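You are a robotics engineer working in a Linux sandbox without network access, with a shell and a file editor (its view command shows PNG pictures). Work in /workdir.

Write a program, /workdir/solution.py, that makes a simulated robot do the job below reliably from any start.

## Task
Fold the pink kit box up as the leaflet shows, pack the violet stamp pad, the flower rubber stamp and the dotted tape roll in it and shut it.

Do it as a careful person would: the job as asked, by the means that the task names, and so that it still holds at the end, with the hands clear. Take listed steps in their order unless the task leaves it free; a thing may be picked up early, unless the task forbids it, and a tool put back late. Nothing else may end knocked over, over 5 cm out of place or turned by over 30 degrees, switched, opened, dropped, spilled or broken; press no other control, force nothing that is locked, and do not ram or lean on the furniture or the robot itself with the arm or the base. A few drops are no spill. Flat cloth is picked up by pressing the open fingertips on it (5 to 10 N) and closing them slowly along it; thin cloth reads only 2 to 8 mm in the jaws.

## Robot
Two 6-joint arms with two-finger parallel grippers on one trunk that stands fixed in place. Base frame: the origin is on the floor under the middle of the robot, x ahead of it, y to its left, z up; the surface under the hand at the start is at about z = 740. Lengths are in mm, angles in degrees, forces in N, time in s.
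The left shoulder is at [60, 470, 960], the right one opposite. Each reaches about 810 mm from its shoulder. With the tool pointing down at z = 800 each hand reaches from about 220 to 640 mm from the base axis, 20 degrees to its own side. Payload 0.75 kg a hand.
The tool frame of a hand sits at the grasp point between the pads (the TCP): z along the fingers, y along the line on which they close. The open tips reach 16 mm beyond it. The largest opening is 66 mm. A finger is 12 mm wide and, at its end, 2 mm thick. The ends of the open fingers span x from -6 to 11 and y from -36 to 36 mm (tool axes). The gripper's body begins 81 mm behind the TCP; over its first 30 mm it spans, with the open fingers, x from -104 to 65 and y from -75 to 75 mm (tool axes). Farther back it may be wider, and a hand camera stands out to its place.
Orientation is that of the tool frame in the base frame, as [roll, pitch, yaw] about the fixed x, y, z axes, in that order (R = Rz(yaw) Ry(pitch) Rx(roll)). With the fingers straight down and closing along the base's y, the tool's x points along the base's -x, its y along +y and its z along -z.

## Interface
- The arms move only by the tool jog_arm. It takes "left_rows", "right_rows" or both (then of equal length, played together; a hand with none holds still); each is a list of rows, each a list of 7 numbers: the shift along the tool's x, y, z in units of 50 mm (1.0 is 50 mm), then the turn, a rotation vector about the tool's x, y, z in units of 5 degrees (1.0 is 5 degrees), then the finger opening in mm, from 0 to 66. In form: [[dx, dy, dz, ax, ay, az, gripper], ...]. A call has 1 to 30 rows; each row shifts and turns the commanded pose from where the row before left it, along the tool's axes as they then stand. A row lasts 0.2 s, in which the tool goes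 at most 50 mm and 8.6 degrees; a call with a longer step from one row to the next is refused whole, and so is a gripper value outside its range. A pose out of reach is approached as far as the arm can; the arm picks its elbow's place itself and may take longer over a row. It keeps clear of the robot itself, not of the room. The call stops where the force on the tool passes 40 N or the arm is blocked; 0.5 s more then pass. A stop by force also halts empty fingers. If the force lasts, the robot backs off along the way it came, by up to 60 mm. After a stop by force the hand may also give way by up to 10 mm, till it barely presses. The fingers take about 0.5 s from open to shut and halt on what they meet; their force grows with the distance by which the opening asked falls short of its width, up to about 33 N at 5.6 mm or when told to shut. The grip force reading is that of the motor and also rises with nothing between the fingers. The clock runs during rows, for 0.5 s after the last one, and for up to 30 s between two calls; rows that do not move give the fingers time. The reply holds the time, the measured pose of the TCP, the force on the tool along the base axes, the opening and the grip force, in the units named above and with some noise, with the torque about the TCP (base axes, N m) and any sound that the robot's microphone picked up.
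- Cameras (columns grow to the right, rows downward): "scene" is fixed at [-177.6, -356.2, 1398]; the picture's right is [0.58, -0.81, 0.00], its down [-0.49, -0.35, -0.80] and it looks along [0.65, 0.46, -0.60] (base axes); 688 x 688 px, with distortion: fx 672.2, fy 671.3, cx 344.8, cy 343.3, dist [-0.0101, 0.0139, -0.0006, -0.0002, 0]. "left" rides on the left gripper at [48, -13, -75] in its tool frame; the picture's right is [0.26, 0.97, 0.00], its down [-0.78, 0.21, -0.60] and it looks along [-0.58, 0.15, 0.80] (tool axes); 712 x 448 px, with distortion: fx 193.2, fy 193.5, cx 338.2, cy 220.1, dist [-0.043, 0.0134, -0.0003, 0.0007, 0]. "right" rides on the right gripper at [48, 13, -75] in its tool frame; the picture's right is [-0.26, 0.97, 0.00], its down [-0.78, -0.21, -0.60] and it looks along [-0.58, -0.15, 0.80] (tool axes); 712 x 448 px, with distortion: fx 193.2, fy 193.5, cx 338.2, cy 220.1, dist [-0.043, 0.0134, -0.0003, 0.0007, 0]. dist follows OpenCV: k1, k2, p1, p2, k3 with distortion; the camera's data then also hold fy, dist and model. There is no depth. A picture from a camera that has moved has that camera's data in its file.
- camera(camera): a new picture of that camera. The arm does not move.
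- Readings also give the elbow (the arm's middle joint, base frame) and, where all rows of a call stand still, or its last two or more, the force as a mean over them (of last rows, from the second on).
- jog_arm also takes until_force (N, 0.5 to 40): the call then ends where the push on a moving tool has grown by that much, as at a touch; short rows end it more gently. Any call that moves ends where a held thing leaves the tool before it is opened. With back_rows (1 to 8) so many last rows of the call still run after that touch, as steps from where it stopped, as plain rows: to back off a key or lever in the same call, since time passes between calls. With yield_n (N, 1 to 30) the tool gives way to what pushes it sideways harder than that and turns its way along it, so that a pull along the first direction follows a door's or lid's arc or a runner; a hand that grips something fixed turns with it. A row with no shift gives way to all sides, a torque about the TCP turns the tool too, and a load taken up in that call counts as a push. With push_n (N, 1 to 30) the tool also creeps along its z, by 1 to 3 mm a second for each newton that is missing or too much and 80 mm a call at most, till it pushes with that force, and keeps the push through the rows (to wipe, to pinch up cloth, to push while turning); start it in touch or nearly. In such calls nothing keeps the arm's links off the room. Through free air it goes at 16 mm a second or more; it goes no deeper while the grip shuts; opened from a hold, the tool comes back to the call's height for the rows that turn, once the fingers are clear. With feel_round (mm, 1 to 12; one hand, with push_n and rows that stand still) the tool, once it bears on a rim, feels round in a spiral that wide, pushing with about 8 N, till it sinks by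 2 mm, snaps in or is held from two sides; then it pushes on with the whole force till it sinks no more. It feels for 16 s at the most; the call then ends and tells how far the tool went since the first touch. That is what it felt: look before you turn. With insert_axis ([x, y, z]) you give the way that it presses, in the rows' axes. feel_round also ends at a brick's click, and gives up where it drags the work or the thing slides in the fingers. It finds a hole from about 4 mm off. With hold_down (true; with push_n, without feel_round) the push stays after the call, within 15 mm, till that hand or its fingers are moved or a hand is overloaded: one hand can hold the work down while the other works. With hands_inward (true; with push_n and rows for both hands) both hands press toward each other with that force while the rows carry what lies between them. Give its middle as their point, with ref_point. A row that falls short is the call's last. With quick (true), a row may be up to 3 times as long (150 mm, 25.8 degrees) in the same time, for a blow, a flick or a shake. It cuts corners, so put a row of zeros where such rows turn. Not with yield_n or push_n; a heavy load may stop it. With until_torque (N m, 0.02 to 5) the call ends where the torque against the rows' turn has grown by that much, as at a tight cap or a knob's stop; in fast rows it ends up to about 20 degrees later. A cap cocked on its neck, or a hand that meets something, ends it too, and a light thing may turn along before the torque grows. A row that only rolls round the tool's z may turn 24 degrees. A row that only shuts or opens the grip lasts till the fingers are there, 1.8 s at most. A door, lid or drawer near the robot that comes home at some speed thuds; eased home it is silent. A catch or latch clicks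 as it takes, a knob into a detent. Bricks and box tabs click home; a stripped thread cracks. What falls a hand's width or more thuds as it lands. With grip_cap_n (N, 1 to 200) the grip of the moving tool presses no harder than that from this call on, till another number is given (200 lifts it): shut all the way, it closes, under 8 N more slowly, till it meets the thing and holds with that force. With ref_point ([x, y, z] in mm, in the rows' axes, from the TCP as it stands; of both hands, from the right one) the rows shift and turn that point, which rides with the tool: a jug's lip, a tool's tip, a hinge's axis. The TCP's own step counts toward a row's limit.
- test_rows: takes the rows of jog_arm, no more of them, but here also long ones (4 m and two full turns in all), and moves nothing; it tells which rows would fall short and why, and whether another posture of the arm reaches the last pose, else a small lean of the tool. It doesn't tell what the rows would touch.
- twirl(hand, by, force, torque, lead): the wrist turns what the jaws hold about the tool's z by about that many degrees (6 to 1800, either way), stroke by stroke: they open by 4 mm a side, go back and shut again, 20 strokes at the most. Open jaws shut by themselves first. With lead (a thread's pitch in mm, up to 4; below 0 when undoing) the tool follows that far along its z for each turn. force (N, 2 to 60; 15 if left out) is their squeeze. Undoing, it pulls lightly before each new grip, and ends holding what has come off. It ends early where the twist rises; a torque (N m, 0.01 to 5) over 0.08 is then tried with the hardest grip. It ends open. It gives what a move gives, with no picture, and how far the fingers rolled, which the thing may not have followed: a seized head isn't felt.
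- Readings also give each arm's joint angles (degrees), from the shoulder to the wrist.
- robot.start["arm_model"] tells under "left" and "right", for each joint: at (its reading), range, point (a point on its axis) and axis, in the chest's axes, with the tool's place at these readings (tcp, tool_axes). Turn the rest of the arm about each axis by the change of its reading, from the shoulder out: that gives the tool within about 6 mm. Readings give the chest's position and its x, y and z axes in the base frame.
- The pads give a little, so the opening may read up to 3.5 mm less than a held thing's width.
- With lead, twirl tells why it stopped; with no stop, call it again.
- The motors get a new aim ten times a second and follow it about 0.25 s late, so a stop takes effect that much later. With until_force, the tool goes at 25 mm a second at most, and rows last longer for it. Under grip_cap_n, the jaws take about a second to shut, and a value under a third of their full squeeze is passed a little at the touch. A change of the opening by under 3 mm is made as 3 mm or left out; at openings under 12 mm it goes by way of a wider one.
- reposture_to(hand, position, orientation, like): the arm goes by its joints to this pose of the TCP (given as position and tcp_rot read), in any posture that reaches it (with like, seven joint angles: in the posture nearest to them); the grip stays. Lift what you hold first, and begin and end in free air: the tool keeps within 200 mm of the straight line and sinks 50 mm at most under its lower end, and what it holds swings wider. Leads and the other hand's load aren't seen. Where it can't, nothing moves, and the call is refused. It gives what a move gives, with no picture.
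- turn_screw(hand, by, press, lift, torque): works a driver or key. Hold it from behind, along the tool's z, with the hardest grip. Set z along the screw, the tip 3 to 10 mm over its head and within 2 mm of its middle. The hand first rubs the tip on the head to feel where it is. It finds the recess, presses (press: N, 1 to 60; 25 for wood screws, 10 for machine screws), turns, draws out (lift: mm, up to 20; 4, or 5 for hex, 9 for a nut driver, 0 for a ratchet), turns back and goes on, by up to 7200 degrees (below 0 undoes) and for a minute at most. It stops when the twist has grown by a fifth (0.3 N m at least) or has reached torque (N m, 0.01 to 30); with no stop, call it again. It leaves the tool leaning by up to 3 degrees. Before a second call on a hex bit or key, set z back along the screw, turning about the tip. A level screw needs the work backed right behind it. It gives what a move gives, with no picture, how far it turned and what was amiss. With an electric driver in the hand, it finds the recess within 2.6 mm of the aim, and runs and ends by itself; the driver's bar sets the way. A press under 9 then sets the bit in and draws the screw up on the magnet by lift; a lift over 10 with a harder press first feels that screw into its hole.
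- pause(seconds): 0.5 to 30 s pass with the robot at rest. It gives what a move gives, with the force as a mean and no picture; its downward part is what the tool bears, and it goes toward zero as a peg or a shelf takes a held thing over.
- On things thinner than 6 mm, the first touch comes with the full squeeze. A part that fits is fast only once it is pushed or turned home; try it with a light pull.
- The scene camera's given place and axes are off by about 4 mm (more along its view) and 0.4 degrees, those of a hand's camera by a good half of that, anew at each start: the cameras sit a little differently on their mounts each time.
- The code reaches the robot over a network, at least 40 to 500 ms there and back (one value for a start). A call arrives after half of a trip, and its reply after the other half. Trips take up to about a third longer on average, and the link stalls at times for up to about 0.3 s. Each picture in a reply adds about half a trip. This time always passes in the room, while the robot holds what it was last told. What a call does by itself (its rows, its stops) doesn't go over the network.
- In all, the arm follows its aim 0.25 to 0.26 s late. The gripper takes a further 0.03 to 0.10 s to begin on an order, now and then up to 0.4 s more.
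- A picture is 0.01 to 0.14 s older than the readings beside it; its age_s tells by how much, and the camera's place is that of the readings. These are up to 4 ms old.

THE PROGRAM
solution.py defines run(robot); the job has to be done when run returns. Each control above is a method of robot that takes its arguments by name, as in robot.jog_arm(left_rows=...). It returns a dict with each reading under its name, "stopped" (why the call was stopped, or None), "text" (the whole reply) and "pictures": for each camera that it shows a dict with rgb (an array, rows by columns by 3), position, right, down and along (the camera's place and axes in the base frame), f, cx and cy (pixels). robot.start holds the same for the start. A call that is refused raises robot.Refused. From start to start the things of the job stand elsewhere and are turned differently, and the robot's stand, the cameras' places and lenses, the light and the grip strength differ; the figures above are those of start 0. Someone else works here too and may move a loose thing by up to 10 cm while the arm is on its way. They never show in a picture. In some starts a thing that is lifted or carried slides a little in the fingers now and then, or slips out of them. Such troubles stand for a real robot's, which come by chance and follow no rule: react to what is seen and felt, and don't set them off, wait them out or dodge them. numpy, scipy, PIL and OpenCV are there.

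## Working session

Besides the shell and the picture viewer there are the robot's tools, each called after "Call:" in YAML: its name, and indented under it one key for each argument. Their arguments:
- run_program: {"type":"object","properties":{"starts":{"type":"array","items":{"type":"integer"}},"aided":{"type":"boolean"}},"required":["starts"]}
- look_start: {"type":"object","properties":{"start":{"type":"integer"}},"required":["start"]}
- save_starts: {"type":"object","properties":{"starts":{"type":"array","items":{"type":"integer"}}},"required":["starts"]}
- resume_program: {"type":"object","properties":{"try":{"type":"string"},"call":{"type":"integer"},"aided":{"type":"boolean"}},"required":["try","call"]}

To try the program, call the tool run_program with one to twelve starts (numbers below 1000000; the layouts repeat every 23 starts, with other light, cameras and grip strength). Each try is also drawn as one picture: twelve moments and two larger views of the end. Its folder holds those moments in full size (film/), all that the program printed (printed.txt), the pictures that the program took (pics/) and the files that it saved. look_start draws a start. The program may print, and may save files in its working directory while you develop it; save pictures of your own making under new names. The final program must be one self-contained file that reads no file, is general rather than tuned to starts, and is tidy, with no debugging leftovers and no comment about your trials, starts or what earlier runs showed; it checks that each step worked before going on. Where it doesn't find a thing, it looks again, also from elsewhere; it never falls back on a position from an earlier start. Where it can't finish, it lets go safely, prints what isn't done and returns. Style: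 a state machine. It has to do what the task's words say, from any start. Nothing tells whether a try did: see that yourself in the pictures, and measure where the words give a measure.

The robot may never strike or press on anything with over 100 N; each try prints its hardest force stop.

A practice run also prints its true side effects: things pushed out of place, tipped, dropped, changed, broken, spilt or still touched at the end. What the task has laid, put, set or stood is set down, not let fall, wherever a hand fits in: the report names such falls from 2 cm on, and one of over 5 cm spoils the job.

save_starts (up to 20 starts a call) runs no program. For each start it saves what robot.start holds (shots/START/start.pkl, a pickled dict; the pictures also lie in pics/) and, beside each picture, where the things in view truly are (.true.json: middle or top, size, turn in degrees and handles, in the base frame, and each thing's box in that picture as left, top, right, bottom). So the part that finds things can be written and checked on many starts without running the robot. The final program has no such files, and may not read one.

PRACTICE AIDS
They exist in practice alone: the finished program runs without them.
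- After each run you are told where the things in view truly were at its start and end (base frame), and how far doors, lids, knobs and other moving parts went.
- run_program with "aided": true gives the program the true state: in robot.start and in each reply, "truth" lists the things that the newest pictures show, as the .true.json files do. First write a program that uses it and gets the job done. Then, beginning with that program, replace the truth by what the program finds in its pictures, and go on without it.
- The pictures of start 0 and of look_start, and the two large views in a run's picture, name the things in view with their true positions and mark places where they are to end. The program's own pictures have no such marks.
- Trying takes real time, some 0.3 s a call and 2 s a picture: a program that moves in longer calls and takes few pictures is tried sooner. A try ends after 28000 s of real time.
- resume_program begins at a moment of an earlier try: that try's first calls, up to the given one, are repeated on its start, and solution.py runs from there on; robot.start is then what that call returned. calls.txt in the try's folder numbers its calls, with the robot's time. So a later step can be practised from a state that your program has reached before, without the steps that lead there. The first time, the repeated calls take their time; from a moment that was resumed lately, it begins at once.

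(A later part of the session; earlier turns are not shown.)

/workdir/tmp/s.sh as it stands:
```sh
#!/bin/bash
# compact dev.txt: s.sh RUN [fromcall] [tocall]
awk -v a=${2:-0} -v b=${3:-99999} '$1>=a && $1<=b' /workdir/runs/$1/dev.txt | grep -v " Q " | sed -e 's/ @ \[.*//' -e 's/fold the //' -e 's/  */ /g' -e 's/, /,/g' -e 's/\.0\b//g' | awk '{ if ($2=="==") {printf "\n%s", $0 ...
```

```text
truly, at the end (base frame, mm): pink kit box middle [391.0, -85.0, 741.0], turned -3.0 degrees; violet stamp pad middle [390.0, -86.0, 751.0], turned -93.0 degrees; pink kit box inside top [391.0, -83.0, 743.0], turned -3.0 degrees; flower rubber stamp middle [340.0, -84.0, 752.0], turned 178.0 degrees; dotted tape roll middle [445.0, -85.0, 752.0], turned -8.0 degrees; red swatch pad middle [295.0, 530.0, 752.0], turned -90.0 degrees; spine bar middle [351.0, 530.0, 751.0], turned -90.0 degrees; purple swatch pad middle [419.0, 530.0, 752.0], turned -90.0 degrees; slatted paper rest middle [410.0, 530.0, 744.0], turned -90.0 degrees; pink kit box wall top middle [388.0, -153.0, 791.0], turned to 80.4 degrees (shut 90.0, open 0.0); pink kit box left front ear middle [325.0, -150.0, 766.0], turned to 89.6 degrees (shut 90.0, open 0.0); pink kit box front wall middle [387.0, -157.0, 766.0], turned to 89.5 degrees (shut 90.0, open 0.0); pink kit box inner wall middle [388.0, -150.0, 768.0], turned to 98.7 degrees (shut 90.0, open 0.0); pink kit box lid flap middle [388.0, -145.0, 765.0], turned to 85.2 degrees (shut 90.0, open 0.0); orange swatch pad middle [497.0, 530.0, 752.0], turned -90.0 degrees; pink kit box left side middle [299.0, -80.0, 766.0], turned to 89.7 degrees (shut 90.0, open 0.0)
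truly, parts that move: pink kit box left back ear turns from 90 (shut) to 0 (open) degrees: 0 at the start, -3.9 to 146.7 on the way, 89.4 at the end; pink kit box left side turns from 90 (shut) to 0 (open) degrees: 0 at the start, 0 to 136.4 on the way, 89.7 at the end; pink kit box back wall turns from 90 (shut) to 0 (open) degrees: -0 at the start, -0.8 to 90.5 on the way, 87.6 at the end; pink kit box left lid wing turns from 90 (shut) to 0 (open) degrees: 0 at the start, 0 to 152 on the way, 89 at the end; pink kit box lid turns from 90 (shut) to 0 (open) degrees: -0 at the start, -0.3 to 94.6 on the way, 94.6 at the end; pink kit box left front ear turns from 90 (shut) to 0 (open) degrees: -0 at the start, -3.9 to 146.3 on the way, 89.6 at the end; pink kit box front wall turns from 90 (shut) to 0 (open) degrees: -0 at the start, -0.1 to 90.5 on the way, 89.5 at the end; pink kit box right back ear turns from 90 (shut) to 0 (open) degrees: 0 at the start, -1.3 to 147.2 on the way, 89.4 at the end
The box is folded, packed and shut.

start 22: the program ran to its end; ended at 1955 s after 797 calls; force stops 0; side effects: none; picture: runs/059_start22/film.png
truly, at the start (base frame, mm): pink kit box middle [467.0, 149.0, 741.0], turned -20.0 degrees; violet stamp pad middle [423.0, -130.0, 748.0], turned -103.0 degrees; pink kit box inside top [467.0, 151.0, 743.0], turned -20.0 degrees; flower rubber stamp middle [558.0, -77.0, 749.0], turned 12.0 degrees; dotted tape roll middle [518.0, -208.0, 749.0], turned -138.0 degrees; pink kit box inner wall middle [415.0, 6.0, 741.0], turned to 0.0 degrees (shut 90.0, open 0.0); pink kit box wall top middle [425.0, 32.0, 741.0], turned to -0.0 degrees (shut 90.0, open 0.0); pink kit box front wall middle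 [434.0, 58.0, 741.0], turned to -0.0 degrees (shut 90.0, open 0.0); pink kit box left front ear middle [324.0, 97.0, 741.0], turned to -0.0 degrees (shut 90.0, open 0.0); pink kit box right front ear middle [543.0, 18.0, 741.0], turned to -0.0 degrees (shut 90.0, open 0.0); pink kit box left side middle [357.0, 188.0, 741.0], turned to 0.0 degrees (shut 90.0, open 0.0); pink kit box left back ear middle [390.0, 278.0, 741.0], turned to 0.0 degrees (shut 90.0, open 0.0); pink kit box right side middle [576.0, 110.0, 741.0], turned to 0.0 degrees (shut 90.0, open 0.0); pink kit box back wall middle [499.0, 240.0, 741.0], turned to -0.0 degrees (shut 90.0, open 0.0); pink kit box left lid wing middle [432.0, 364.0, 741.0], turned to 0.0 degrees (shut 90.0, open 0.0)
truly, at the end (base frame, mm): pink kit box middle [388.0, -99.0, 741.0], turned -2.0 degrees; violet stamp pad middle [389.0, -96.0, 751.0], turned -92.0 degrees; pink kit box inside top [388.0, -97.0, 743.0], turned -2.0 degrees; flower rubber stamp middle [334.0, -96.0, 752.0], turned -3.0 degrees; dotted tape roll middle [444.0, -101.0, 752.0], turned -140.0 degrees; poster letter h middle [265.0, -579.0, 752.0], turned -90.0 degrees; spacing quad middle [343.0, -579.0, 749.0], turned -90.0 degrees; pink kit box wall top middle [386.0, -167.0, 791.0], turned to 80.6 degrees (shut 90.0, open 0.0); pink kit box left front ear middle [323.0, -165.0, 766.0], turned to 89.6 degrees (shut 90.0, open 0.0); pink kit box front wall middle [386.0, -171.0, 766.0], turned to 89.5 degrees (shut 90.0, open 0.0); pink kit box inner wall middle [386.0, -163.0, 767.0], turned to 98.5 degrees (shut 90.0, open 0.0); pink kit box lid flap middle [386.0, -159.0, 769.0], turned to 86.4 degrees (shut 90.0, open 0.0); pink kit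 box left side middle [296.0, -96.0, 766.0], turned to 89.7 degrees (shut 90.0, open 0.0); pink kit box left lid wing middle [301.0, -92.0, 771.0], turned to 88.9 degrees (shut 90.0, open 0.0); poster letter n middle [421.0, -645.0, 752.0], turned -90.0 degrees; pink kit box lid middle [388.0, -92.0, 790.0], turned to 93.3 degrees (shut 90.0, open 0.0)
truly, parts that move: pink kit box inner wall turns from 90 (shut) to 0 (open) degrees: 0 at the start, -0.2 to 108.3 on the way, 98.5 at the end; pink kit box wall top turns from 90 (shut) to 0 (open) degrees: -0 at the start, -0 to 96.9 on the way, 80.6 at the end; pink kit box front wall turns from 90 (shut) to 0 (open) degrees: -0 at the start, -0.1 to 91.2 on the way, 89.5 at the end; pink kit box left front ear turns from 90 (shut) to 0 (open) degrees: -0 at the start, -1.7 to 146.3 on the way, 89.6 at the end; pink kit box right front ear turns from 90 (shut) to 0 (open) degrees: -0 at the start, -1.2 to 129 on the way, 89.6 at the end; pink kit box left side turns from 90 (shut) to 0 (open) degrees: 0 at the start, 0 to 134.9 on the way, 89.7 at the end; pink kit box left back ear turns from 90 (shut) to 0 (open) degrees: 0 at the start, -2.6 to 145.9 on the way, 89.4 at the end; pink kit box right side turns from 90 (shut) to 0 (open) degrees: 0 at the start, 0 to 133.6 on the way, 89.7 at the end
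The box is folded, packed and shut.

start 8: the program ran to its end; ended at 2134 s after 830 calls; force stops 0; side effects: none; picture: runs/059_start8/film.png
truly, at the start (base frame, mm): pink kit box middle [391.0, 147.0, 741.0], turned -25.0 degrees; violet stamp pad middle [390.0, -135.0, 748.0], turned -143.0 degrees; pink kit box inside top [392.0, 148.0, 743.0], turned -25.0 degrees; flower rubber stamp middle [498.0, -318.0, 749.0], turned -27.0 degrees; dotted tape roll middle [562.0, -237.0, 749.0], turned 20.0 degrees; pink kit box left side middle [286.0, 197.0, 741.0], turned to 0.0 degrees (shut 90.0, open 0.0); pink kit box front wall middle [350.0, 60.0, 741.0], turned to -0.0 degrees (shut 90.0, open 0.0); pink kit box left front ear middle [244.0, 108.0, 741.0], turned to -0.0 degrees (shut 90.0, open 0.0); pink kit box wall top middle [338.0, 35.0, 741.0], turned to -0.0 degrees (shut 90.0, open 0.0); pink kit box back wall middle [432.0, 234.0, 741.0], turned to -0.0 degrees (shut 90.0, open 0.0); pink kit box left back ear middle [327.0, 283.0, 741.0], turned to 0.0 degrees (shut 90.0, open 0.0); pink kit box inner wall middle [326.0, 10.0, 741.0], turned to 0.0 degrees (shut 90.0, open 0.0); pink kit box right side middle [496.0, 97.0, 741.0], turned to 0.0 degrees (shut 90.0, open 0.0); pink kit box right front ear middle [454.0, 9.0, 741.0], turned to -0.0 degrees (shut 90.0, open 0.0); pink kit box right back ear middle [537.0, 183.0, 741.0], turned to 0.0 degrees (shut 90.0, open 0.0); pink kit box lid middle [472.0, 316.0, 741.0], turned to 0.0 degrees (shut 90.0, open 0.0)
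truly, at the end (base frame, mm): pink kit box middle [393.0, -139.0, 741.0], turned -3.0 degrees; violet stamp pad middle [394.0, -131.0, 751.0], turned -93.0 degrees; pink kit box inside top [393.0, -137.0, 743.0], turned -3.0 degrees; flower rubber stamp middle [340.0, -134.0, 752.0], turned -3.0 degrees; pink kit box wall top middle [389.0, -207.0, 791.0], turned to 80.6 degrees (shut 90.0, open 0.0); pink kit box left front ear middle [327.0, -203.0, 766.0], turned to 89.6 degrees (shut 90.0, open 0.0); pink kit box front wall middle [389.0, -210.0, 766.0], turned to 89.5 degrees (shut 90.0, open 0.0); pink kit box inner wall middle [389.0, -203.0, 767.0], turned to 98.5 degrees (shut 90.0, open 0.0); pink kit box lid flap middle [389.0, -199.0, 765.0], turned to 85.1 degrees (shut 90.0, open 0.0); purple swatch pad middle [419.0, 580.0, 752.0], turned -90.0 degrees; slatted paper rest middle [410.0, 580.0, 744.0], turned -90.0 degrees; pink kit box left side middle [302.0, -133.0, 766.0], turned to 89.7 degrees (shut 90.0, open 0.0); pink kit box left lid wing middle [307.0, -129.0, 769.0], turned to 90.7 degrees (shut 90.0, open 0.0); pink kit box lid middle [393.0, -131.0, 788.0], turned to 94.6 degrees (shut 90.0, open 0.0); orange swatch pad middle [497.0, 580.0, 752.0], turned -90.0 degrees; spacing quad middle [243.0, -679.0, 749.0], turned -90.0 degrees
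truly, parts that move: pink kit box left side turns from 90 (shut) to 0 (open) degrees: 0 at the start, 0 to 137 on the way, 89.7 at the end; pink kit box front wall turns from 90 (shut) to 0 (open) degrees: -0 at the start, -0.1 to 90.6 on the way, 89.5 at the end; pink kit box left front ear turns from 90 (shut) to 0 (open) degrees: -0 at the start, -5.1 to 146.5 on the way, 89.6 at the end; pink kit box wall top turns from 90 (shut) to 0 (open) degrees: -0 at the start, -0.1 to 98.5 on the way, 80.6 at the end; pink kit box back wall turns from 90 (shut) to 0 (open) degrees: -0 at the start, -0.8 to 90.5 on the way, 87.6 at the end; pink kit box left back ear turns from 90 (shut) to 0 (open) degrees: 0 at the start, -5 to 146.7 on the way, 89.4 at the end; pink kit box inner wall turns from 90 (shut) to 0 (open) degrees: 0 at the start, 0 to 108.9 on the way, 98.5 at the end; pink kit box right side turns from 90 (shut) to 0 (open) degrees: 0 at the start, 0 to 134.1 on the way, 89.7 at the end
The box is folded, packed and shut.

start 10: the program ran to its end; ended at 2220 s after 862 calls; force stops 0; side effects: none; picture: runs/059_start10/film.png
truly, at the start (base frame, mm): pink kit box middle [441.0, 52.0, 741.0], turned 14.0 degrees; violet stamp pad middle [361.0, -235.0, 748.0], turned -129.0 degrees; pink kit box inside top [440.0, 54.0, 743.0], turned 14.0 degrees; flower rubber stamp middle [267.0, -116.0, 749.0], turned 64.0 degrees; dotted tape roll middle [534.0, -255.0, 749.0], turned -63.0 degrees; pink kit box left side middle [328.0, 24.0, 741.0], turned to 0.0 degrees (shut 90.0, open 0.0); pink kit box left back ear middle [305.0, 117.0, 741.0], turned to 0.0 degrees (shut 90.0, open 0.0); pink kit box left front ear middle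 [352.0, -70.0, 741.0], turned to -0.0 degrees (shut 90.0, open 0.0); pink kit box back wall middle [417.0, 146.0, 741.0], turned to -0.0 degrees (shut 90.0, open 0.0); pink kit box front wall middle [464.0, -41.0, 741.0], turned to -0.0 degrees (shut 90.0, open 0.0); pink kit box left lid wing middle [292.0, 211.0, 741.0], turned to 0.0 degrees (shut 90.0, open 0.0); pink kit box wall top middle [471.0, -68.0, 741.0], turned to -0.0 degrees (shut 90.0, open 0.0); pink kit box inner wall middle [478.0, -95.0, 741.0], turned to -0.0 degrees (shut 90.0, open 0.0); pink kit box lid middle [395.0, 234.0, 741.0], turned to -0.0 degrees (shut 90.0, open 0.0); pink kit box right side middle [553.0, 81.0, 741.0], turned to 0.0 degrees (shut 90.0, open 0.0); pink kit box right back ear middle [530.0, 174.0, 741.0], turned to 0.0 degrees (shut 90.0, open 0.0)
truly, at the end (base frame, mm): pink kit box middle [387.0, -118.0, 741.0], turned -2.0 degrees; pink kit box inside top [387.0, -116.0, 743.0], turned -2.0 degrees; flower rubber stamp middle [331.0, -116.0, 752.0], turned -93.0 degrees; dotted tape roll middle [437.0, -117.0, 752.0], turned 54.0 degrees; pink kit box wall top middle [384.0, -187.0, 791.0], turned to 79.8 degrees (shut 90.0, open 0.0); pink kit box left front ear middle [322.0, -184.0, 766.0], turned to 89.6 degrees (shut 90.0, open 0.0); pink kit box front wall middle [384.0, -190.0, 766.0], turned to 89.5 degrees (shut 90.0, open 0.0); pink kit box inner wall middle [385.0, -183.0, 768.0], turned to 99.2 degrees (shut 90.0, open 0.0); pink kit box lid flap middle [385.0, -178.0, 771.0], turned to 87.3 degrees (shut 90.0, open 0.0); red swatch pad middle [295.0, 630.0, 752.0], turned -90.0 degrees; spacing quad middle [243.0, -629.0, 749.0], turned -90.0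 degrees; spine bar middle [351.0, 630.0, 751.0], turned -90.0 degrees; poster letter h middle [165.0, -629.0, 752.0], turned -90.0 degrees; pink kit box left lid wing middle [300.0, -111.0, 772.0], turned to 89.1 degrees (shut 90.0, open 0.0); purple swatch pad middle [419.0, 630.0, 752.0], turned -90.0 degrees; pink kit box left side middle [296.0, -115.0, 766.0], turned to 89.8 degrees (shut 90.0, open 0.0)
truly, parts that move: pink kit box left side turns from 90 (shut) to 0 (open) degrees: 0 at the start, 0 to 135.8 on the way, 89.8 at the end; pink kit box left back ear turns from 90 (shut) to 0 (open) degrees: 0 at the start, -2.8 to 146.6 on the way, 89.4 at the end; pink kit box left front ear turns from 90 (shut) to 0 (open) degrees: -0 at the start, -2.8 to 146.8 on the way, 89.6 at the end; pink kit box back wall turns from 90 (shut) to 0 (open) degrees: -0 at the start, -0.7 to 90.5 on the way, 87.4 at the end; pink kit box front wall turns from 90 (shut) to 0 (open) degrees: -0 at the start, -0.4 to 90.6 on the way, 89.5 at the end; pink kit box left lid wing turns from 90 (shut) to 0 (open) degrees: 0 at the start, 0 to 150.8 on the way, 89.1 at the end; pink kit box wall top turns from 90 (shut) to 0 (open) degrees: -0 at the start, -0.1 to 97.2 on the way, 79.8 at the end; pink kit box inner wall turns from 90 (shut) to 0 (open) degrees: -0 at the start, -0.2 to 108.7 on the way, 99.2 at the end
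The box is folded, packed and shut.

start 12: the program ran to its end; ended at 2099 s after 772 calls; force stops 0; side effects: none; picture: runs/059_start12/film.png
truly, at the start (base frame, mm): pink kit box middle [485.0, 144.0, 741.0], turned 18.0 degrees; violet stamp pad middle [501.0, -151.0, 748.0], turned 145.0 degrees; pink kit box inside top [484.0, 146.0, 743.0], turned 18.0 degrees; flower rubber stamp middle [326.0, -60.0, 749.0], turned -150.0 degrees; dotted tape roll middle [603.0, -151.0, 749.0], turned 173.0 degrees; pink kit box left side middle [374.0, 108.0, 741.0], turned to 0.0 degrees (shut 90.0, open 0.0); pink kit box left back ear middle [345.0, 199.0, 741.0], turned to 0.0 degrees (shut 90.0, open 0.0); pink kit box left front ear middle [404.0, 16.0, 741.0], turned to -0.0 degrees (shut 90.0, open 0.0); pink kit box back wall middle [455.0, 236.0, 741.0], turned to -0.0 degrees (shut 90.0, open 0.0); pink kit box left lid wing middle [326.0, 293.0, 741.0], turned to 0.0 degrees (shut 90.0, open 0.0); pink kit box front wall middle [514.0, 52.0, 741.0], turned to -0.0 degrees (shut 90.0, open 0.0); pink kit box wall top middle [523.0, 26.0, 741.0], turned to -0.0 degrees (shut 90.0, open 0.0); pink kit box lid middle [427.0, 322.0, 741.0], turned to -0.0 degrees (shut 90.0, open 0.0); pink kit box inner wall middle [531.0, 0.0, 741.0], turned to -0.0 degrees (shut 90.0, open 0.0); pink kit box right side middle [595.0, 180.0, 741.0], turned to 0.0 degrees (shut 90.0, open 0.0); pink kit box right back ear middle [565.0, 271.0, 741.0], turned to 0.0 degrees (shut 90.0, open 0.0)
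truly, at the end (base frame, mm): pink kit box middle [390.0, -99.0, 741.0], turned -1.0 degrees; violet stamp pad middle [390.0, -96.0, 751.0], turned 89.0 degrees; pink kit box inside top [390.0, -97.0, 743.0], turned -1.0 degrees; flower rubber stamp middle [337.0, -97.0, 752.0], turned 89.0 degrees; spacing quad middle [293.0, -579.0, 749.0], turned -90.0 degrees; poster letter h middle [215.0, -579.0, 752.0], turned -90.0 degrees; pink kit box wall top middle [389.0, -167.0, 791.0], turned to 80.8 degrees (shut 90.0, open 0.0); pink kit box left front ear middle [326.0, -166.0, 766.0], turned to 89.6 degrees (shut 90.0, open 0.0); pink kit box front wall middle [389.0, -171.0, 766.0], turned to 89.5 degrees (shut 90.0, open 0.0); pink kit box inner wall middle [389.0, -164.0, 767.0], turned to 98.2 degrees (shut 90.0, open 0.0); pink kit box lid flap middle [389.0, -159.0, 764.0], turned to 84.7 degrees (shut 90.0, open 0.0); poster letter n middle [371.0, -645.0, 752.0], turned -90.0 degrees; red swatch pad middle [345.0, 680.0, 752.0], turned -90.0 degrees; pink kit box left side middle [299.0, -97.0, 766.0], turned to 89.7 degrees (shut 90.0, open 0.0); pink kit box left lid wing middle [303.0, -92.0, 769.0], turned to 88.9 degrees (shut 90.0, open 0.0); pink kit box lid middle [390.0, -92.0, 787.0], turned to 95.0 degrees (shut 90.0, open 0.0)
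truly, parts that move: pink kit box left side turns from 90 (shut) to 0 (open) degrees: 0 at the start, 0 to 137.5 on the way, 89.7 at the end; pink kit box left back ear turns from 90 (shut) to 0 (open) degrees: 0 at the start, -6.1 to 146.9 on the way, 89.4 at the end; pink kit box left front ear turns from 90 (shut) to 0 (open) degrees: -0 at the start, -6.1 to 146.5 on the way, 89.6 at the end; pink kit box back wall turns from 90 (shut) to 0 (open) degrees: -0 at the start, -0.8 to 90.5 on the way, 87.6 at the end; pink kit box left lid wing turns from 90 (shut) to 0 (open) degrees: 0 at the start, 0 to 156.3 on the way, 88.9 at the end; pink kit box front wall turns from 90 (shut) to 0 (open) degrees: -0 at the start, -0.1 to 90.5 on the way, 89.5 at the end; pink kit box wall top turns from 90 (shut) to 0 (open) degrees: -0 at the start, -0.1 to 98.3 on the way, 80.8 at the end; pink kit box lid turns from 90 (shut) to 0 (open) degrees: -0 at the start, -0.5 to 95.1 on the way, 95 at the end
The box is folded, packed and shut.

start 14: the program ran to its end; ended at 2039 s after 776 calls; force stops 0; side effects: none; picture: runs/059_start14/film.png
truly, at the start (base frame, mm): pink kit box middle [384.0, 52.0, 741.0], turned 2.0 degrees; violet stamp pad middle [471.0, -300.0, 748.0], turned -111.0 degrees; pink kit box inside top [384.0, 54.0, 743.0], turned 2.0 degrees; flower rubber stamp middle [364.0, -185.0, 749.0], turned 26.0 degrees; dotted tape roll middle [495.0, -175.0, 749.0], turned -4.0 degrees; pink kit box left side middle [268.0, 48.0, 741.0], turned to 0.0 degrees (shut 90.0, open 0.0); pink kit box left back ear middle [265.0, 144.0, 741.0], turned to 0.0 degrees (shut 90.0, open 0.0); pink kit box back wall middle [381.0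, 148.0, 741.0], turned to -0.0 degrees (shut 90.0, open 0.0); pink kit box inner wall middle [390.0, -99.0, 741.0], turned to -0.0 degrees (shut 90.0, open 0.0); pink kit box left front ear middle [272.0, -49.0, 741.0], turned to -0.0 degrees (shut 90.0, open 0.0); pink kit box wall top middle [389.0, -72.0, 741.0], turned to -0.0 degrees (shut 90.0, open 0.0); pink kit box left lid wing middle [272.0, 239.0, 741.0], turned to 0.0 degrees (shut 90.0, open 0.0); pink kit box front wall middle [388.0, -44.0, 741.0], turned to -0.0 degrees (shut 90.0, open 0.0); pink kit box lid middle [378.0, 239.0, 741.0], turned to -0.0 degrees (shut 90.0, open 0.0); pink kit box right side middle [500.0, 56.0, 741.0], turned to 0.0 degrees (shut 90.0, open 0.0); pink kit box right back ear middle [497.0, 152.0, 741.0], turned to 0.0 degrees (shut 90.0, open 0.0)
truly, at the end (base frame, mm): pink kit box middle [393.0, -101.0, 741.0], turned -2.0 degrees; violet stamp pad middle [393.0, -96.0, 751.0], turned -92.0 degrees; pink kit box inside top [393.0, -99.0, 743.0], turned -2.0 degrees; dotted tape roll middle [447.0, -102.0, 752.0], turned -8.0 degrees; red swatch pad middle [295.0, 580.0, 752.0], turned -90.0 degrees; spine bar middle [351.0, 580.0, 751.0], turned -90.0 degrees; pink kit box wall top middle [390.0, -169.0, 791.0], turned to 80.0 degrees (shut 90.0, open 0.0); pink kit box left front ear middle [328.0, -167.0, 766.0], turned to 89.6 degrees (shut 90.0, open 0.0); purple swatch pad middle [419.0, 580.0, 752.0], turned -90.0 degrees; slatted paper rest middle [410.0, 580.0, 744.0], turned -90.0 degrees; pink kit box front wall middle [390.0, -173.0, 766.0], turned to 89.5 degrees (shut 90.0, open 0.0); pink kit box inner wall middle [390.0, -166.0, 768.0], turned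 to 99.0 degrees (shut 90.0, open 0.0); pink kit box lid flap middle [390.0, -161.0, 766.0], turned to 85.3 degrees (shut 90.0, open 0.0); orange swatch pad middle [497.0, 580.0, 752.0], turned -90.0 degrees; pink kit box left side middle [301.0, -97.0, 766.0], turned to 89.9 degrees (shut 90.0, open 0.0); pink kit box left lid wing middle [306.0, -93.0, 770.0], turned to 89.6 degrees (shut 90.0, open 0.0)
truly, parts that move: pink kit box left side turns from 90 (shut) to 0 (open) degrees: 0 at the start, 0 to 136.4 on the way, 89.9 at the end; pink kit box left back ear turns from 90 (shut) to 0 (open) degrees: 0 at the start, -3.9 to 146.8 on the way, 89.4 at the end; pink kit box back wall turns from 90 (shut) to 0 (open) degrees: -0 at the start, -0.7 to 90.5 on the way, 87.6 at the end; pink kit box inner wall turns from 90 (shut) to 0 (open) degrees: -0 at the start, -0 to 109.5 on the way, 99 at the end; pink kit box left front ear turns from 90 (shut) to 0 (open) degrees: -0 at the start, -4 to 147.1 on the way, 89.6 at the end; pink kit box wall top turns from 90 (shut) to 0 (open) degrees: -0 at the start, -0.1 to 97.1 on the way, 80 at the end; pink kit box left lid wing turns from 90 (shut) to 0 (open) degrees: 0 at the start, 0 to 152.5 on the way, 89.6 at the end; pink kit box front wall turns from 90 (shut) to 0 (open) degrees: -0 at the start, -0.1 to 90.6 on the way, 89.5 at the end
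The box is folded, packed and shut.

start 9: the program ran to its end; ended at 2177 s after 855 calls; force stops 0; side effects: none; picture: runs/059_start9/film.png
truly, at the start (base frame, mm): pink kit box middle [363.0, 126.0, 741.0], turned -37.0 degrees; violet stamp pad middle [406.0, -178.0, 748.0], turned 25.0 degrees; pink kit box inside top [364.0, 127.0, 743.0], turned -37.0 degrees; flower rubber stamp middle [509.0, -75.0, 749.0], turned 58.0 degrees; dotted tape roll middle [316.0, -140.0, 749.0], turned -28.0 degrees; pink kit box front wall middle [305.0, 49.0, 741.0], turned to -0.0 degrees (shut 90.0, open 0.0); pink kit box wall top middle [289.0, 27.0, 741.0], turned to -0.0 degrees (shut 90.0, open 0.0); pink kit box left side middle [270.0, 196.0, 741.0], turned to 0.0 degrees (shut 90.0, open 0.0); pink kit box inner wall middle [272.0, 5.0, 741.0], turned to -0.0 degrees (shut 90.0, open 0.0); pink kit box left front ear middle [212.0, 118.0, 741.0], turned to -0.0 degrees (shut 90.0, open 0.0); pink kit box back wall middle [421.0, 203.0, 741.0], turned to -0.0 degrees (shut 90.0, open 0.0); pink kit box right side middle [456.0, 56.0, 741.0], turned to 0.0 degrees (shut 90.0, open 0.0); pink kit box right front ear middle [398.0, -22.0, 741.0], turned to -0.0 degrees (shut 90.0, open 0.0); pink kit box left back ear middle [328.0, 272.0, 741.0], turned to 0.0 degrees (shut 90.0, open 0.0); pink kit box right back ear middle [513.0, 133.0, 741.0], turned to 0.0 degrees (shut 90.0, open 0.0); pink kit box lid middle [476.0, 276.0, 741.0], turned to -0.0 degrees (shut 90.0, open 0.0)
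truly, at the end (base frame, mm): pink kit box middle [391.0, -88.0, 741.0], turned -3.0 degrees; violet stamp pad middle [391.0, -84.0, 751.0], turned 87.0 degrees; pink kit box inside top [391.0, -86.0, 743.0], turned -3.0 degrees; flower rubber stamp middle [336.0, -82.0, 752.0], turned -3.0 degrees; pink kit box wall top middle [387.0, -156.0, 791.0], turned to 81.0 degrees (shut 90.0, open 0.0); red swatch pad middle [245.0, 630.0, 752.0], turned -90.0 degrees; spine bar middle [301.0, 630.0, 751.0], turned -90.0 degrees; pink kit box left front ear middle [325.0, -153.0, 766.0], turned to 89.6 degrees (shut 90.0, open 0.0); purple swatch pad middle [369.0, 630.0, 752.0], turned -90.0 degrees; pink kit box front wall middle [387.0, -160.0, 766.0], turned to 89.5 degrees (shut 90.0, open 0.0); slatted paper rest middle [360.0, 630.0, 744.0], turned -90.0 degrees; pink kit box inner wall middle [387.0, -153.0, 767.0], turned to 98.1 degrees (shut 90.0, open 0.0); pink kit box lid flap middle [388.0, -148.0, 765.0], turned to 84.8 degrees (shut 90.0, open 0.0); spacing quad middle [193.0, -629.0, 749.0], turned -90.0 degrees; orange swatch pad middle [447.0, 630.0, 752.0], turned -90.0 degrees; pink kit box left side middle [299.0, -83.0, 766.0], turned to 89.7 degrees (shut 90.0, open 0.0)
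truly, parts that move: pink kit box front wall turns from 90 (shut) to 0 (open) degrees: -0 at the start, -0.1 to 90.6 on the way, 89.5 at the end; pink kit box wall top turns from 90 (shut) to 0 (open) degrees: -0 at the start, -0.1 to 97.6 on the way, 81 at the end; pink kit box left side turns from 90 (shut) to 0 (open) degrees: 0 at the start, 0 to 136.8 on the way, 89.7 at the end; pink kit box inner wall turns from 90 (shut) to 0 (open) degrees: -0 at the start, -0 to 108.8 on the way, 98.1 at the end; pink kit box left front ear turns from 90 (shut) to 0 (open) degrees: -0 at the start, -4.7 to 146.8 on the way, 89.6 at the end; pink kit box back wall turns from 90 (shut) to 0 (open) degrees: -0 at the start, -0.8 to 90.5 on the way, 87.6 at the end; pink kit box right side turns from 90 (shut) to 0 (open) degrees: 0 at the start, 0 to 134.4 on the way, 89.7 at the end; pink kit box right front ear turns from 90 (shut) to 0 (open) degrees: -0 at the start, -1.9 to 129.2 on the way, 89.6 at the end
The box is folded, packed and shut.
```

```bash
cd /workdir; for s in 13 17 18 19 20 21 22 8 10 12 14 9; do echo "== $s: $(grep -E "TROUBLE|STOP|tight|ABORT" runs/059_start$s/dev.txt | sed -E 's/ @ .*//; s/stopped in row [0-9]+//; s/; the comm.*//' | cut -c1-90 | head -8 | tr '\n' '|') END $(grep insp runs/059_start$s/dev.txt | grep " l " | tail -n 2 | sed -E 's/.*\]//' | tr '\n' '|')"; done; W=700 tmp/s.sh 059_start13 | grep -E "place the|pack"
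```

```text
== 13: 386 TROUBLE place the blank: the box does not come to its place|1151 ABORT| END   bw 1/-0.0 l -3/0.0|  bw 46/44.9 l -1/0.6|
== 17: 446 STOP  (right hand): the held thing left the tool|447 STOP  (right hand): the held thing left the tool| END   l 1/0.6 bw 44/45.1|  l 93/95.2 bw 85/87.6|
== 18: 489 TROUBLE fold the front: the inner wall is not down|530 TROUBLE fold the front: the inner wall is not down| END   l 5/0.6 bw 42/44.8|  l 93/95.1 bw 82/87.6|
== 19:  END   l 2/0.5 bw 43/44.7|  l 92/94.2 bw 85/87.6|
== 20:  END   l 87/91.6 bw 85/87.3|  l 87/88.3 bw 87/87.0|
== 21:  END   l 2/0.6 bw 43/45.1|  l 92/94.6 bw 86/87.6|
== 22:  END   l 1/0.5 bw 44/44.5|  l 90/93.3 bw 84/87.5|
== 8: 757 TROUBLE pack the items: the tape roll is not in the fingers| END   l 2/0.5 bw 42/44.8|  l 91/94.6 bw 90/87.6|
== 10: 748 TROUBLE pack the items: the stamp pad is not in the fingers| END   l 0/0.6 bw 43/44.4|  l 90/92.3 bw 89/87.4|
== 12:  END   l 1/0.4 bw 43/44.2|  l 93/95.0 bw 88/87.6|
== 14:  END   l 1/0.4 bw 43/44.4|  l 92/94.5 bw 85/87.6|
== 9: 498 STOP  (right hand): the held thing left the tool| END   l 1/0.5 bw 44/44.7|  l 93/94.9 bw 86/87.6|
39 == place the blank 81 |41 item? stamp pad 0.37 [ 352. -170. 94.] 17 ([335,-175,748],166,0) |57 moved stamp pad None [ 496. -364.] |73 moved tape roll None [ 592. -324.] | [418,193,148] (413,182,147) | [445,23,144] (438,15,144) | [471,-8,143] (464,-16,142) | [458,2,166] (451,-5,166) | [435,7,-167] (429,1,-169) | [425,6,-150] (420,0,-151) | [408,1,-126] (404,-4,-128) | [395,-24,-127] (389,-31,-128) | [389,-52,-114] (385,-59,-116) | [384,-64,-93] (380,-69,-94) | [397,-73,-76] (392,-78,-77) | [390,-92,-49] (385,-98,-50) |386 TROUBLE place the blank: the box does not come to its place
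387 == place the blank 647 | [397,-97,-34] (390,-104,-35) | [408,121,-1] (404,116,-2) | [390,110,0] (386,105,-1)
1132 == pack the items 2388 | [383,-101,0] (377,-107,-1) |1136 item? stamp pad 0.2 [ 501. -358. 223.] 17 ([486,-363,748],45,0) |1136 item? rubber stamp 0.29 [ 648. -254. 137.] 19 ([636,-261,749],45,0) |1151 ABORT
```

View /workdir/runs/059_start20/film.png

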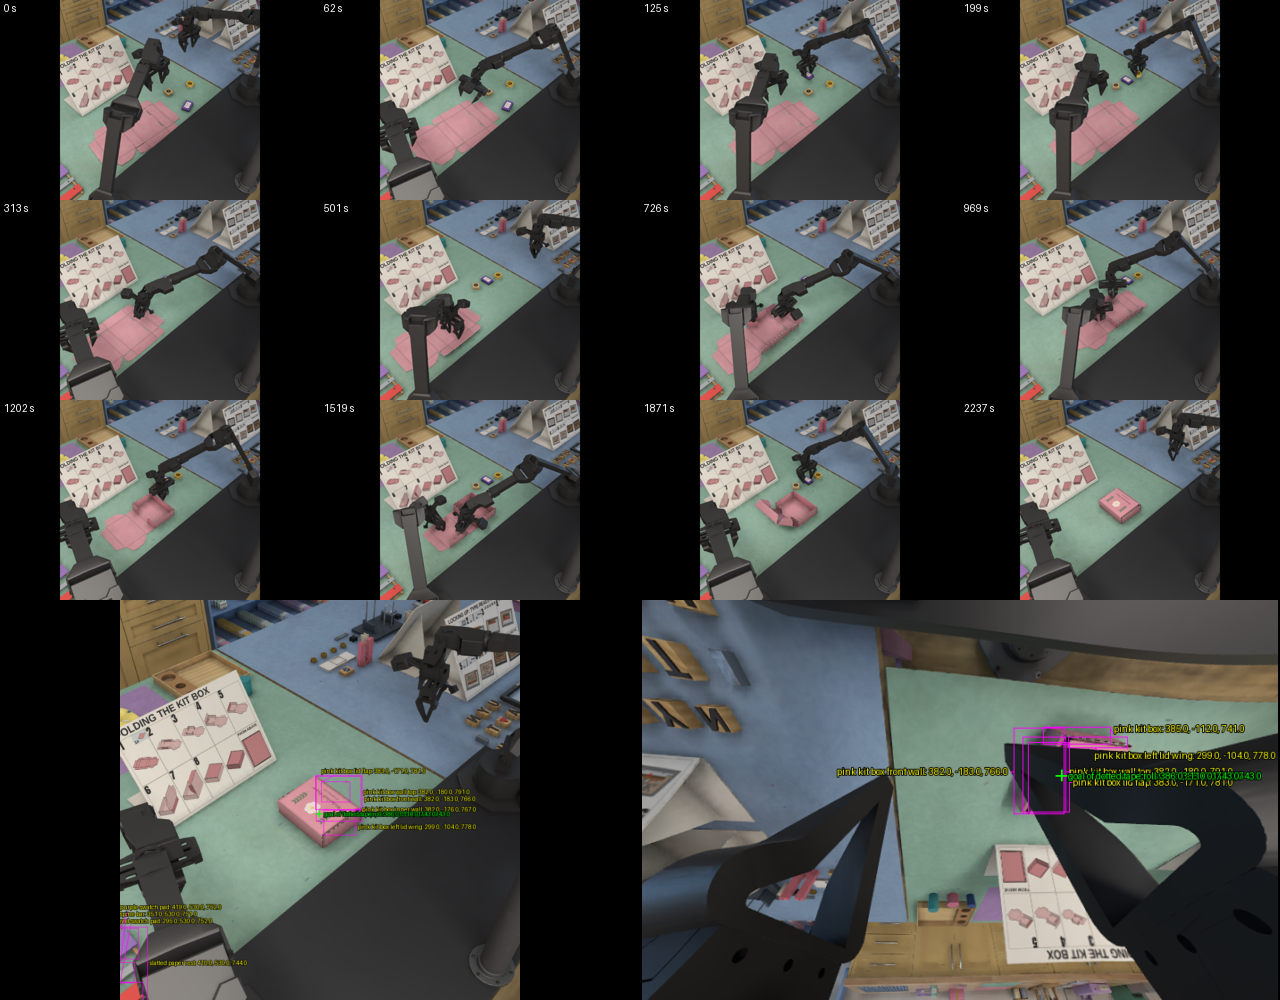

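```bash
cd /workdir; wc -l src/*.py; cat src/6_job.py
```

```text
  261 src/1_geometry.py
  453 src/2_vision.py
  389 src/3_rig.py
  365 src/4_fold.py
  248 src/5_move.py
  230 src/6_job.py
  109 src/tail.py
 2055 total
# ---------------------------------------------------------------- the states of the job

# For each panel that is pried and swept: its station, the spots that it is seen from, how it is pried (inset,
# place along the crease, side) and swept (place, lean, tilt, side), the angles that it is taken to at first and
# at most, its least and wanted set, and where the box is held.
FOLDS = {
    'right side': dict(station='right side', seen=([(0, 0), (125, 0)], 0), pry=(11, 45, 1), sweep=(45, 5, 10, -1),
                       tops=(135, 141), sets=(77, 81), held=[('base', x, y) for x in (-30, 0) for y in (-50, -25)]),
    'left side': dict(station='left side', seen=([(0, 0), (-125, 0)], 0), pry=(11, -45, -1), sweep=(-45, 10, 0, -1),
                      tops=(134, 141), sets=(77, 81), held=[('base', x, y) for x in (30, 0) for y in (-50, -25)]),
    'left wing': dict(station='lid', seen=([(0, 195), (-115, 195)], 0), pry=(18, -215, 1), sweep=(-215, 10, 0, -1),
                      tops=(149, 170), sets=(87, 91), held=[('lid', x, y) for x in (0, 30, 60) for y in (140, 165)]),
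    'right wing': dict(station='lid', seen=([(0, 195), (115, 195)], 0), pry=(18, 218, 1), sweep=(215, 10, 20, 1),
                       tops=(149, 170), sets=(87, 91), held=[('lid', x, y) for x in (-40, 0) for y in (140, 165)]),
    'flap': dict(station='lid', seen=([(0, 165), (0, 280)], 1), pry=(18, 0, 1), sweep=(-40, 20, 0, 1),
                 tops=(128, 150), sets=(70, 78), held=[('lid', x, y) for x in (-40, 0, 30) for y in (140, 165)]),
}
CALIBRATION = [((340, 110, 940), 50, 0, 0), ((400, 30, 880), 60, 25, 50),
               ((330, 60, 870), 80, 20, -50), ((420, 100, 860), 30, 10, 0)]


def balance(rig, view):
    """Sets a camera's white balance so that the card has its known colour."""
    card = view.paint(rig.tracker.camera(view), outlines(rig.tracker.poses())) * (view.card > .5)
    colour = np.median(view.rgb[card > 0], axis=0)
    rig.gains[view.hand] = rig.gains[view.hand] * CARD_COLOUR * colour.sum() / colour


def survey(rig):
    """Finds the blank, learns the arms' errors from it, and maps the table."""
    park(rig, *HANDS)
    views = []
    for hand, way in ('left', 1), ('right', -1):
        view = find_box(rig, hand, fingers=True)
        balance(rig, view)
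        for (x, y, z), toward, tilt, roll in CALIBRATION:
            middle = np.clip(app(rig.tracker.box(), MIDDLE)[1] - 90, 0, 70)
            travel(rig, hand, pose(pointing(-toward * way, tilt, roll * way), [x, y * way + middle, z]), 66)
            if not rig.tracker.update(rig.snap(hand), fingers=True):
                find_box(rig, hand, fingers=True)
        for x, y in (300, 170), (500, 170), (430, 340):
            views.append(look_down(rig, hand, np.array([x, y * way, TABLE]), [0, 1, 0], 320))
            rig.tracker.update(views[-1])
        park(rig, hand)
    inspect(rig, 'left', [MIDDLE[:2]], 1, 330)
    rig.table = Table(rig.tracker, views)


def fold_panel(rig, name):
    """Folds a side wall, a wing or the flap until it stays at its angle."""
    way, top = FOLDS[name], None
    (first, most), (least, wanted) = way['tops'], way['sets']
    for attempt in range(8):
        inspect(rig, 'left', *way['seen'], 220, {name: (0, 105)})
        angle = rig.angle(name)
        if angle >= least or top == most and angle > least - 7:
            return
        bring_to(rig, way['station'])
        if angle < (20 if top else 9):
            pry(rig, 'left', attempt, name, *way['pry'])
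            top = None
        else:
            top = min(top + (wanted - angle) / KEEPS, most) if top and angle > 60 else first
            sweep(rig, 'left', name, *way['sweep'], top, way['held'])
    raise Trouble(f'the {name} does not stay up')


def fold_ear(rig, name, wanted):
    """Turns an ear inward until it stays at about the wanted angle."""
    hand, side, part, panel = ('left', -1, 'back ears', 'front wall') if 'back' in name else (
        'right', 1, 'front', 'back wall')
    for _ in range(3):
        inspect(rig, hand, [(0, -40 * side)], 0, 240, {name: (0, 90), PANELS[name][0]: (60, 96)})
        if rig.angle(name) > wanted - 12:
            return
        bring_to(rig, part)
        twist_ear(rig, hand, name, side, wanted / KEEPS, [(panel, x, 105 * side) for x in (0, -40, 40)])
    raise Trouble(f'the {name} does not stay in')


def fold_front(rig):
    """Raises the front wall and rolls the wall top and inner wall over the ears until the tabs click."""
    seen = [(0, -50), (0, -150)], 1, 240
    for attempt in range(8):
        for name, angle in LOCKED.items() if rig.clicks else ():
            rig.tracker.expect(name, angle, 1)
        if rig.angle('front wall') > 20:
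            inspect(rig, 'right', *seen, {'front wall': (0, 90), 'inner wall': (0, 100)})
        if rig.angle('front wall') > 80 and rig.clicks:
            return
        flat = rig.angle('front wall') <= 20
        if flat:
            rig.tracker.expect('inner wall', 0, .01)
            inspect(rig, 'right', *seen, {'wall top': (0, 30)})
        bring_to(rig, 'front')
        if flat and rig.angle('wall top') < 7:
            pry(rig, 'right', attempt, 'wall top', 7, 0, -1, top=35)
        else:
            roll_front(rig, 'right', ROLL if flat else reroll(*map(rig.angle, lineage('inner wall'))))
            lock_front(rig, 'right')
    raise Trouble('the tabs do not click')


def inspect_lid(rig, hand, lid=(-6, 6)):
    return inspect(rig, hand, [(0, 70)], 1, 330, {'back wall': (0, 90), 'lid': lid})


def raise_back(rig):
    """Stands the back wall up, with the lid on it, and holds it there until it has taken its set."""
    inspect_lid(rig, 'left')
    if rig.angle('back wall') > 33:
        return
    bring_to(rig, 'lid')
    F = rig.tracker.crease('back wall')
    hold(rig, 'right', [('base', x, y) for y in (0, -20) for x in (0, 30, -30)], lid_path(F, (15, 0), (90, 8))[::3],
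         panel_poses(rig.tracker.box(), {**rig.tracker.angles(), 'back wall': 90}))
    for _ in range(3):
        if rig.angle('back wall') + .7 * rig.angle('lid') < 9:
            lift_lid(rig, 'left')
            inspect(rig, 'left', [(0, 190)], 0, 260, {'back wall': (0, 30)})
    if rig.angle('back wall') < 7:
        raise Trouble('the lid does not stay off the table')
    push_lid(rig, 'left', get_behind_lid(rig, 'left'), (90, 8))
    rig.tracker.expect('back wall', 45, 6)
    rig.wait(30)
    push_lid(rig, 'left', (90, 8), (35, 0))
    rig.go('left', pose(p=F[:3, 0] * 35) @ rig.aim('left'))
    park(rig, 'left')
    unhold(rig, 'right')
    park(rig, 'right')
    inspect_lid(rig, 'left')
    if rig.angle('back wall') < 28:
        raise Trouble('the back wall has not come up')


def pack(rig):
    """Puts the items in the box, side by side, and sees that each lies in its place."""
    for _ in range(8):
        view = inspect(rig, 'right', [(0, -10)], 0, 250)
        due = [item for item in rig.items if not (sight_item(rig, item, view, 2000) and is_packed(rig, item))]
        if not due:
            return
        inside_box = [item for item in due if item.place is not None and floor_under(rig, item.place)]
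        item, box = (inside_box or due)[0], rig.tracker.box()
        find_items(rig, [item])
        if not is_packed(rig, item):
            yaws = (90, 270) if item.size[0] > 50 or item.size[1] < 30 else (0, 180)
            move_item(rig, item, app(box, [*item.slot, 0]), [yaw_of(box) + yaw for yaw in yaws], 68)
    raise Trouble('the items do not lie in their places')


def shut(rig):
    """Brings the lid over with its wings inside the side walls, tucks the flap in and presses the lid home."""
    for _ in range(3):
        inspect(rig, 'right', [(0, 40), (-110, 0)], 1, 300, {'lid': (0, 90), 'back wall': (30, 90)})
        slope = 180 - rig.angle('back wall') - rig.angle('lid')
        if slope < 6:
            return
        if slope > 16:
            steady(rig, 'right')
            back, lid = get_behind_lid(rig, 'left')
            push_lid(rig, 'left', (back, lid), (90, min(lid + 4, 49)), (90, 51))
            tuck(rig, 'right')
            push_lid(rig, 'left', (90, 77), (90, 90))
        else:
            push_lid(rig, 'left', get_behind_lid(rig, 'left'), (90, 90))
        press_lid(rig, 'left')
        park(rig, 'left')
    raise Trouble('the lid does not stay shut')


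def let_go(rig):
    """Takes the load off both hands, frees the fingers and draws the hands back, the one that holds the box last."""
    for hand in sorted(HANDS, key=lambda hand: hand == rig.holder):
        for _ in range(3):
            try:
                T = rig.now(hand)
                if T[2, 3] < above_all(rig, hand, T)[2, 3]:
                    rig.go(hand, T)
                    if rig.opening(hand) > rig.arms[hand].grip + 1:
                        rig.jaws(hand, min(rig.opening(hand) + 20, 66))
                    rig.go(hand, up(T @ pose(p=[0, 0, -20]), 10), step=8)
                park(rig, hand)
                break
            except Trouble:
                continue


# state: what it does, with what; each leads to the next
STATES = {
    'survey': (survey,),
    'place the blank': (bring_to, 'right side'),
    'fold the right side': (fold_panel, 'right side'),
    'fold the left side': (fold_panel, 'left side'),
    'fold the right back ear': (fold_ear, 'right back ear', 88),
    'fold the left back ear': (fold_ear, 'left back ear', 88),
    'fold the right front ear': (fold_ear, 'right front ear', 77),
    'fold the left front ear': (fold_ear, 'left front ear', 88),
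    'fold the front': (fold_front,),
    'fold the left wing': (fold_panel, 'left wing'),
    'fold the right wing': (fold_panel, 'right wing'),
    'fold the flap': (fold_panel, 'flap'),
    'raise the back wall': (raise_back,),
    'pack the items': (pack,),
    'shut the lid': (shut,),
}
TRIES = 5


def work(rig, state):
    """Runs the state machine from the given state on."""
    names, troubles = list(STATES) + ['done'], Counter()
    while state != 'done':
        action, *arguments = STATES[state]
        try:
            action(rig, *arguments)
            state = names[names.index(state) + 1]
        except (Trouble, rig.robot.Refused) as trouble:
            print(f'{state}: {trouble}')
            let_go(rig)
            troubles[state] += 1
            if troubles[state] == TRIES:
                print('Not done:', ', '.join(names[names.index(state):-1]))
                return
    let_go(rig)
    print('The box is folded, packed and shut.')


def run(robot):
    work(Rig(robot), 'survey')
```

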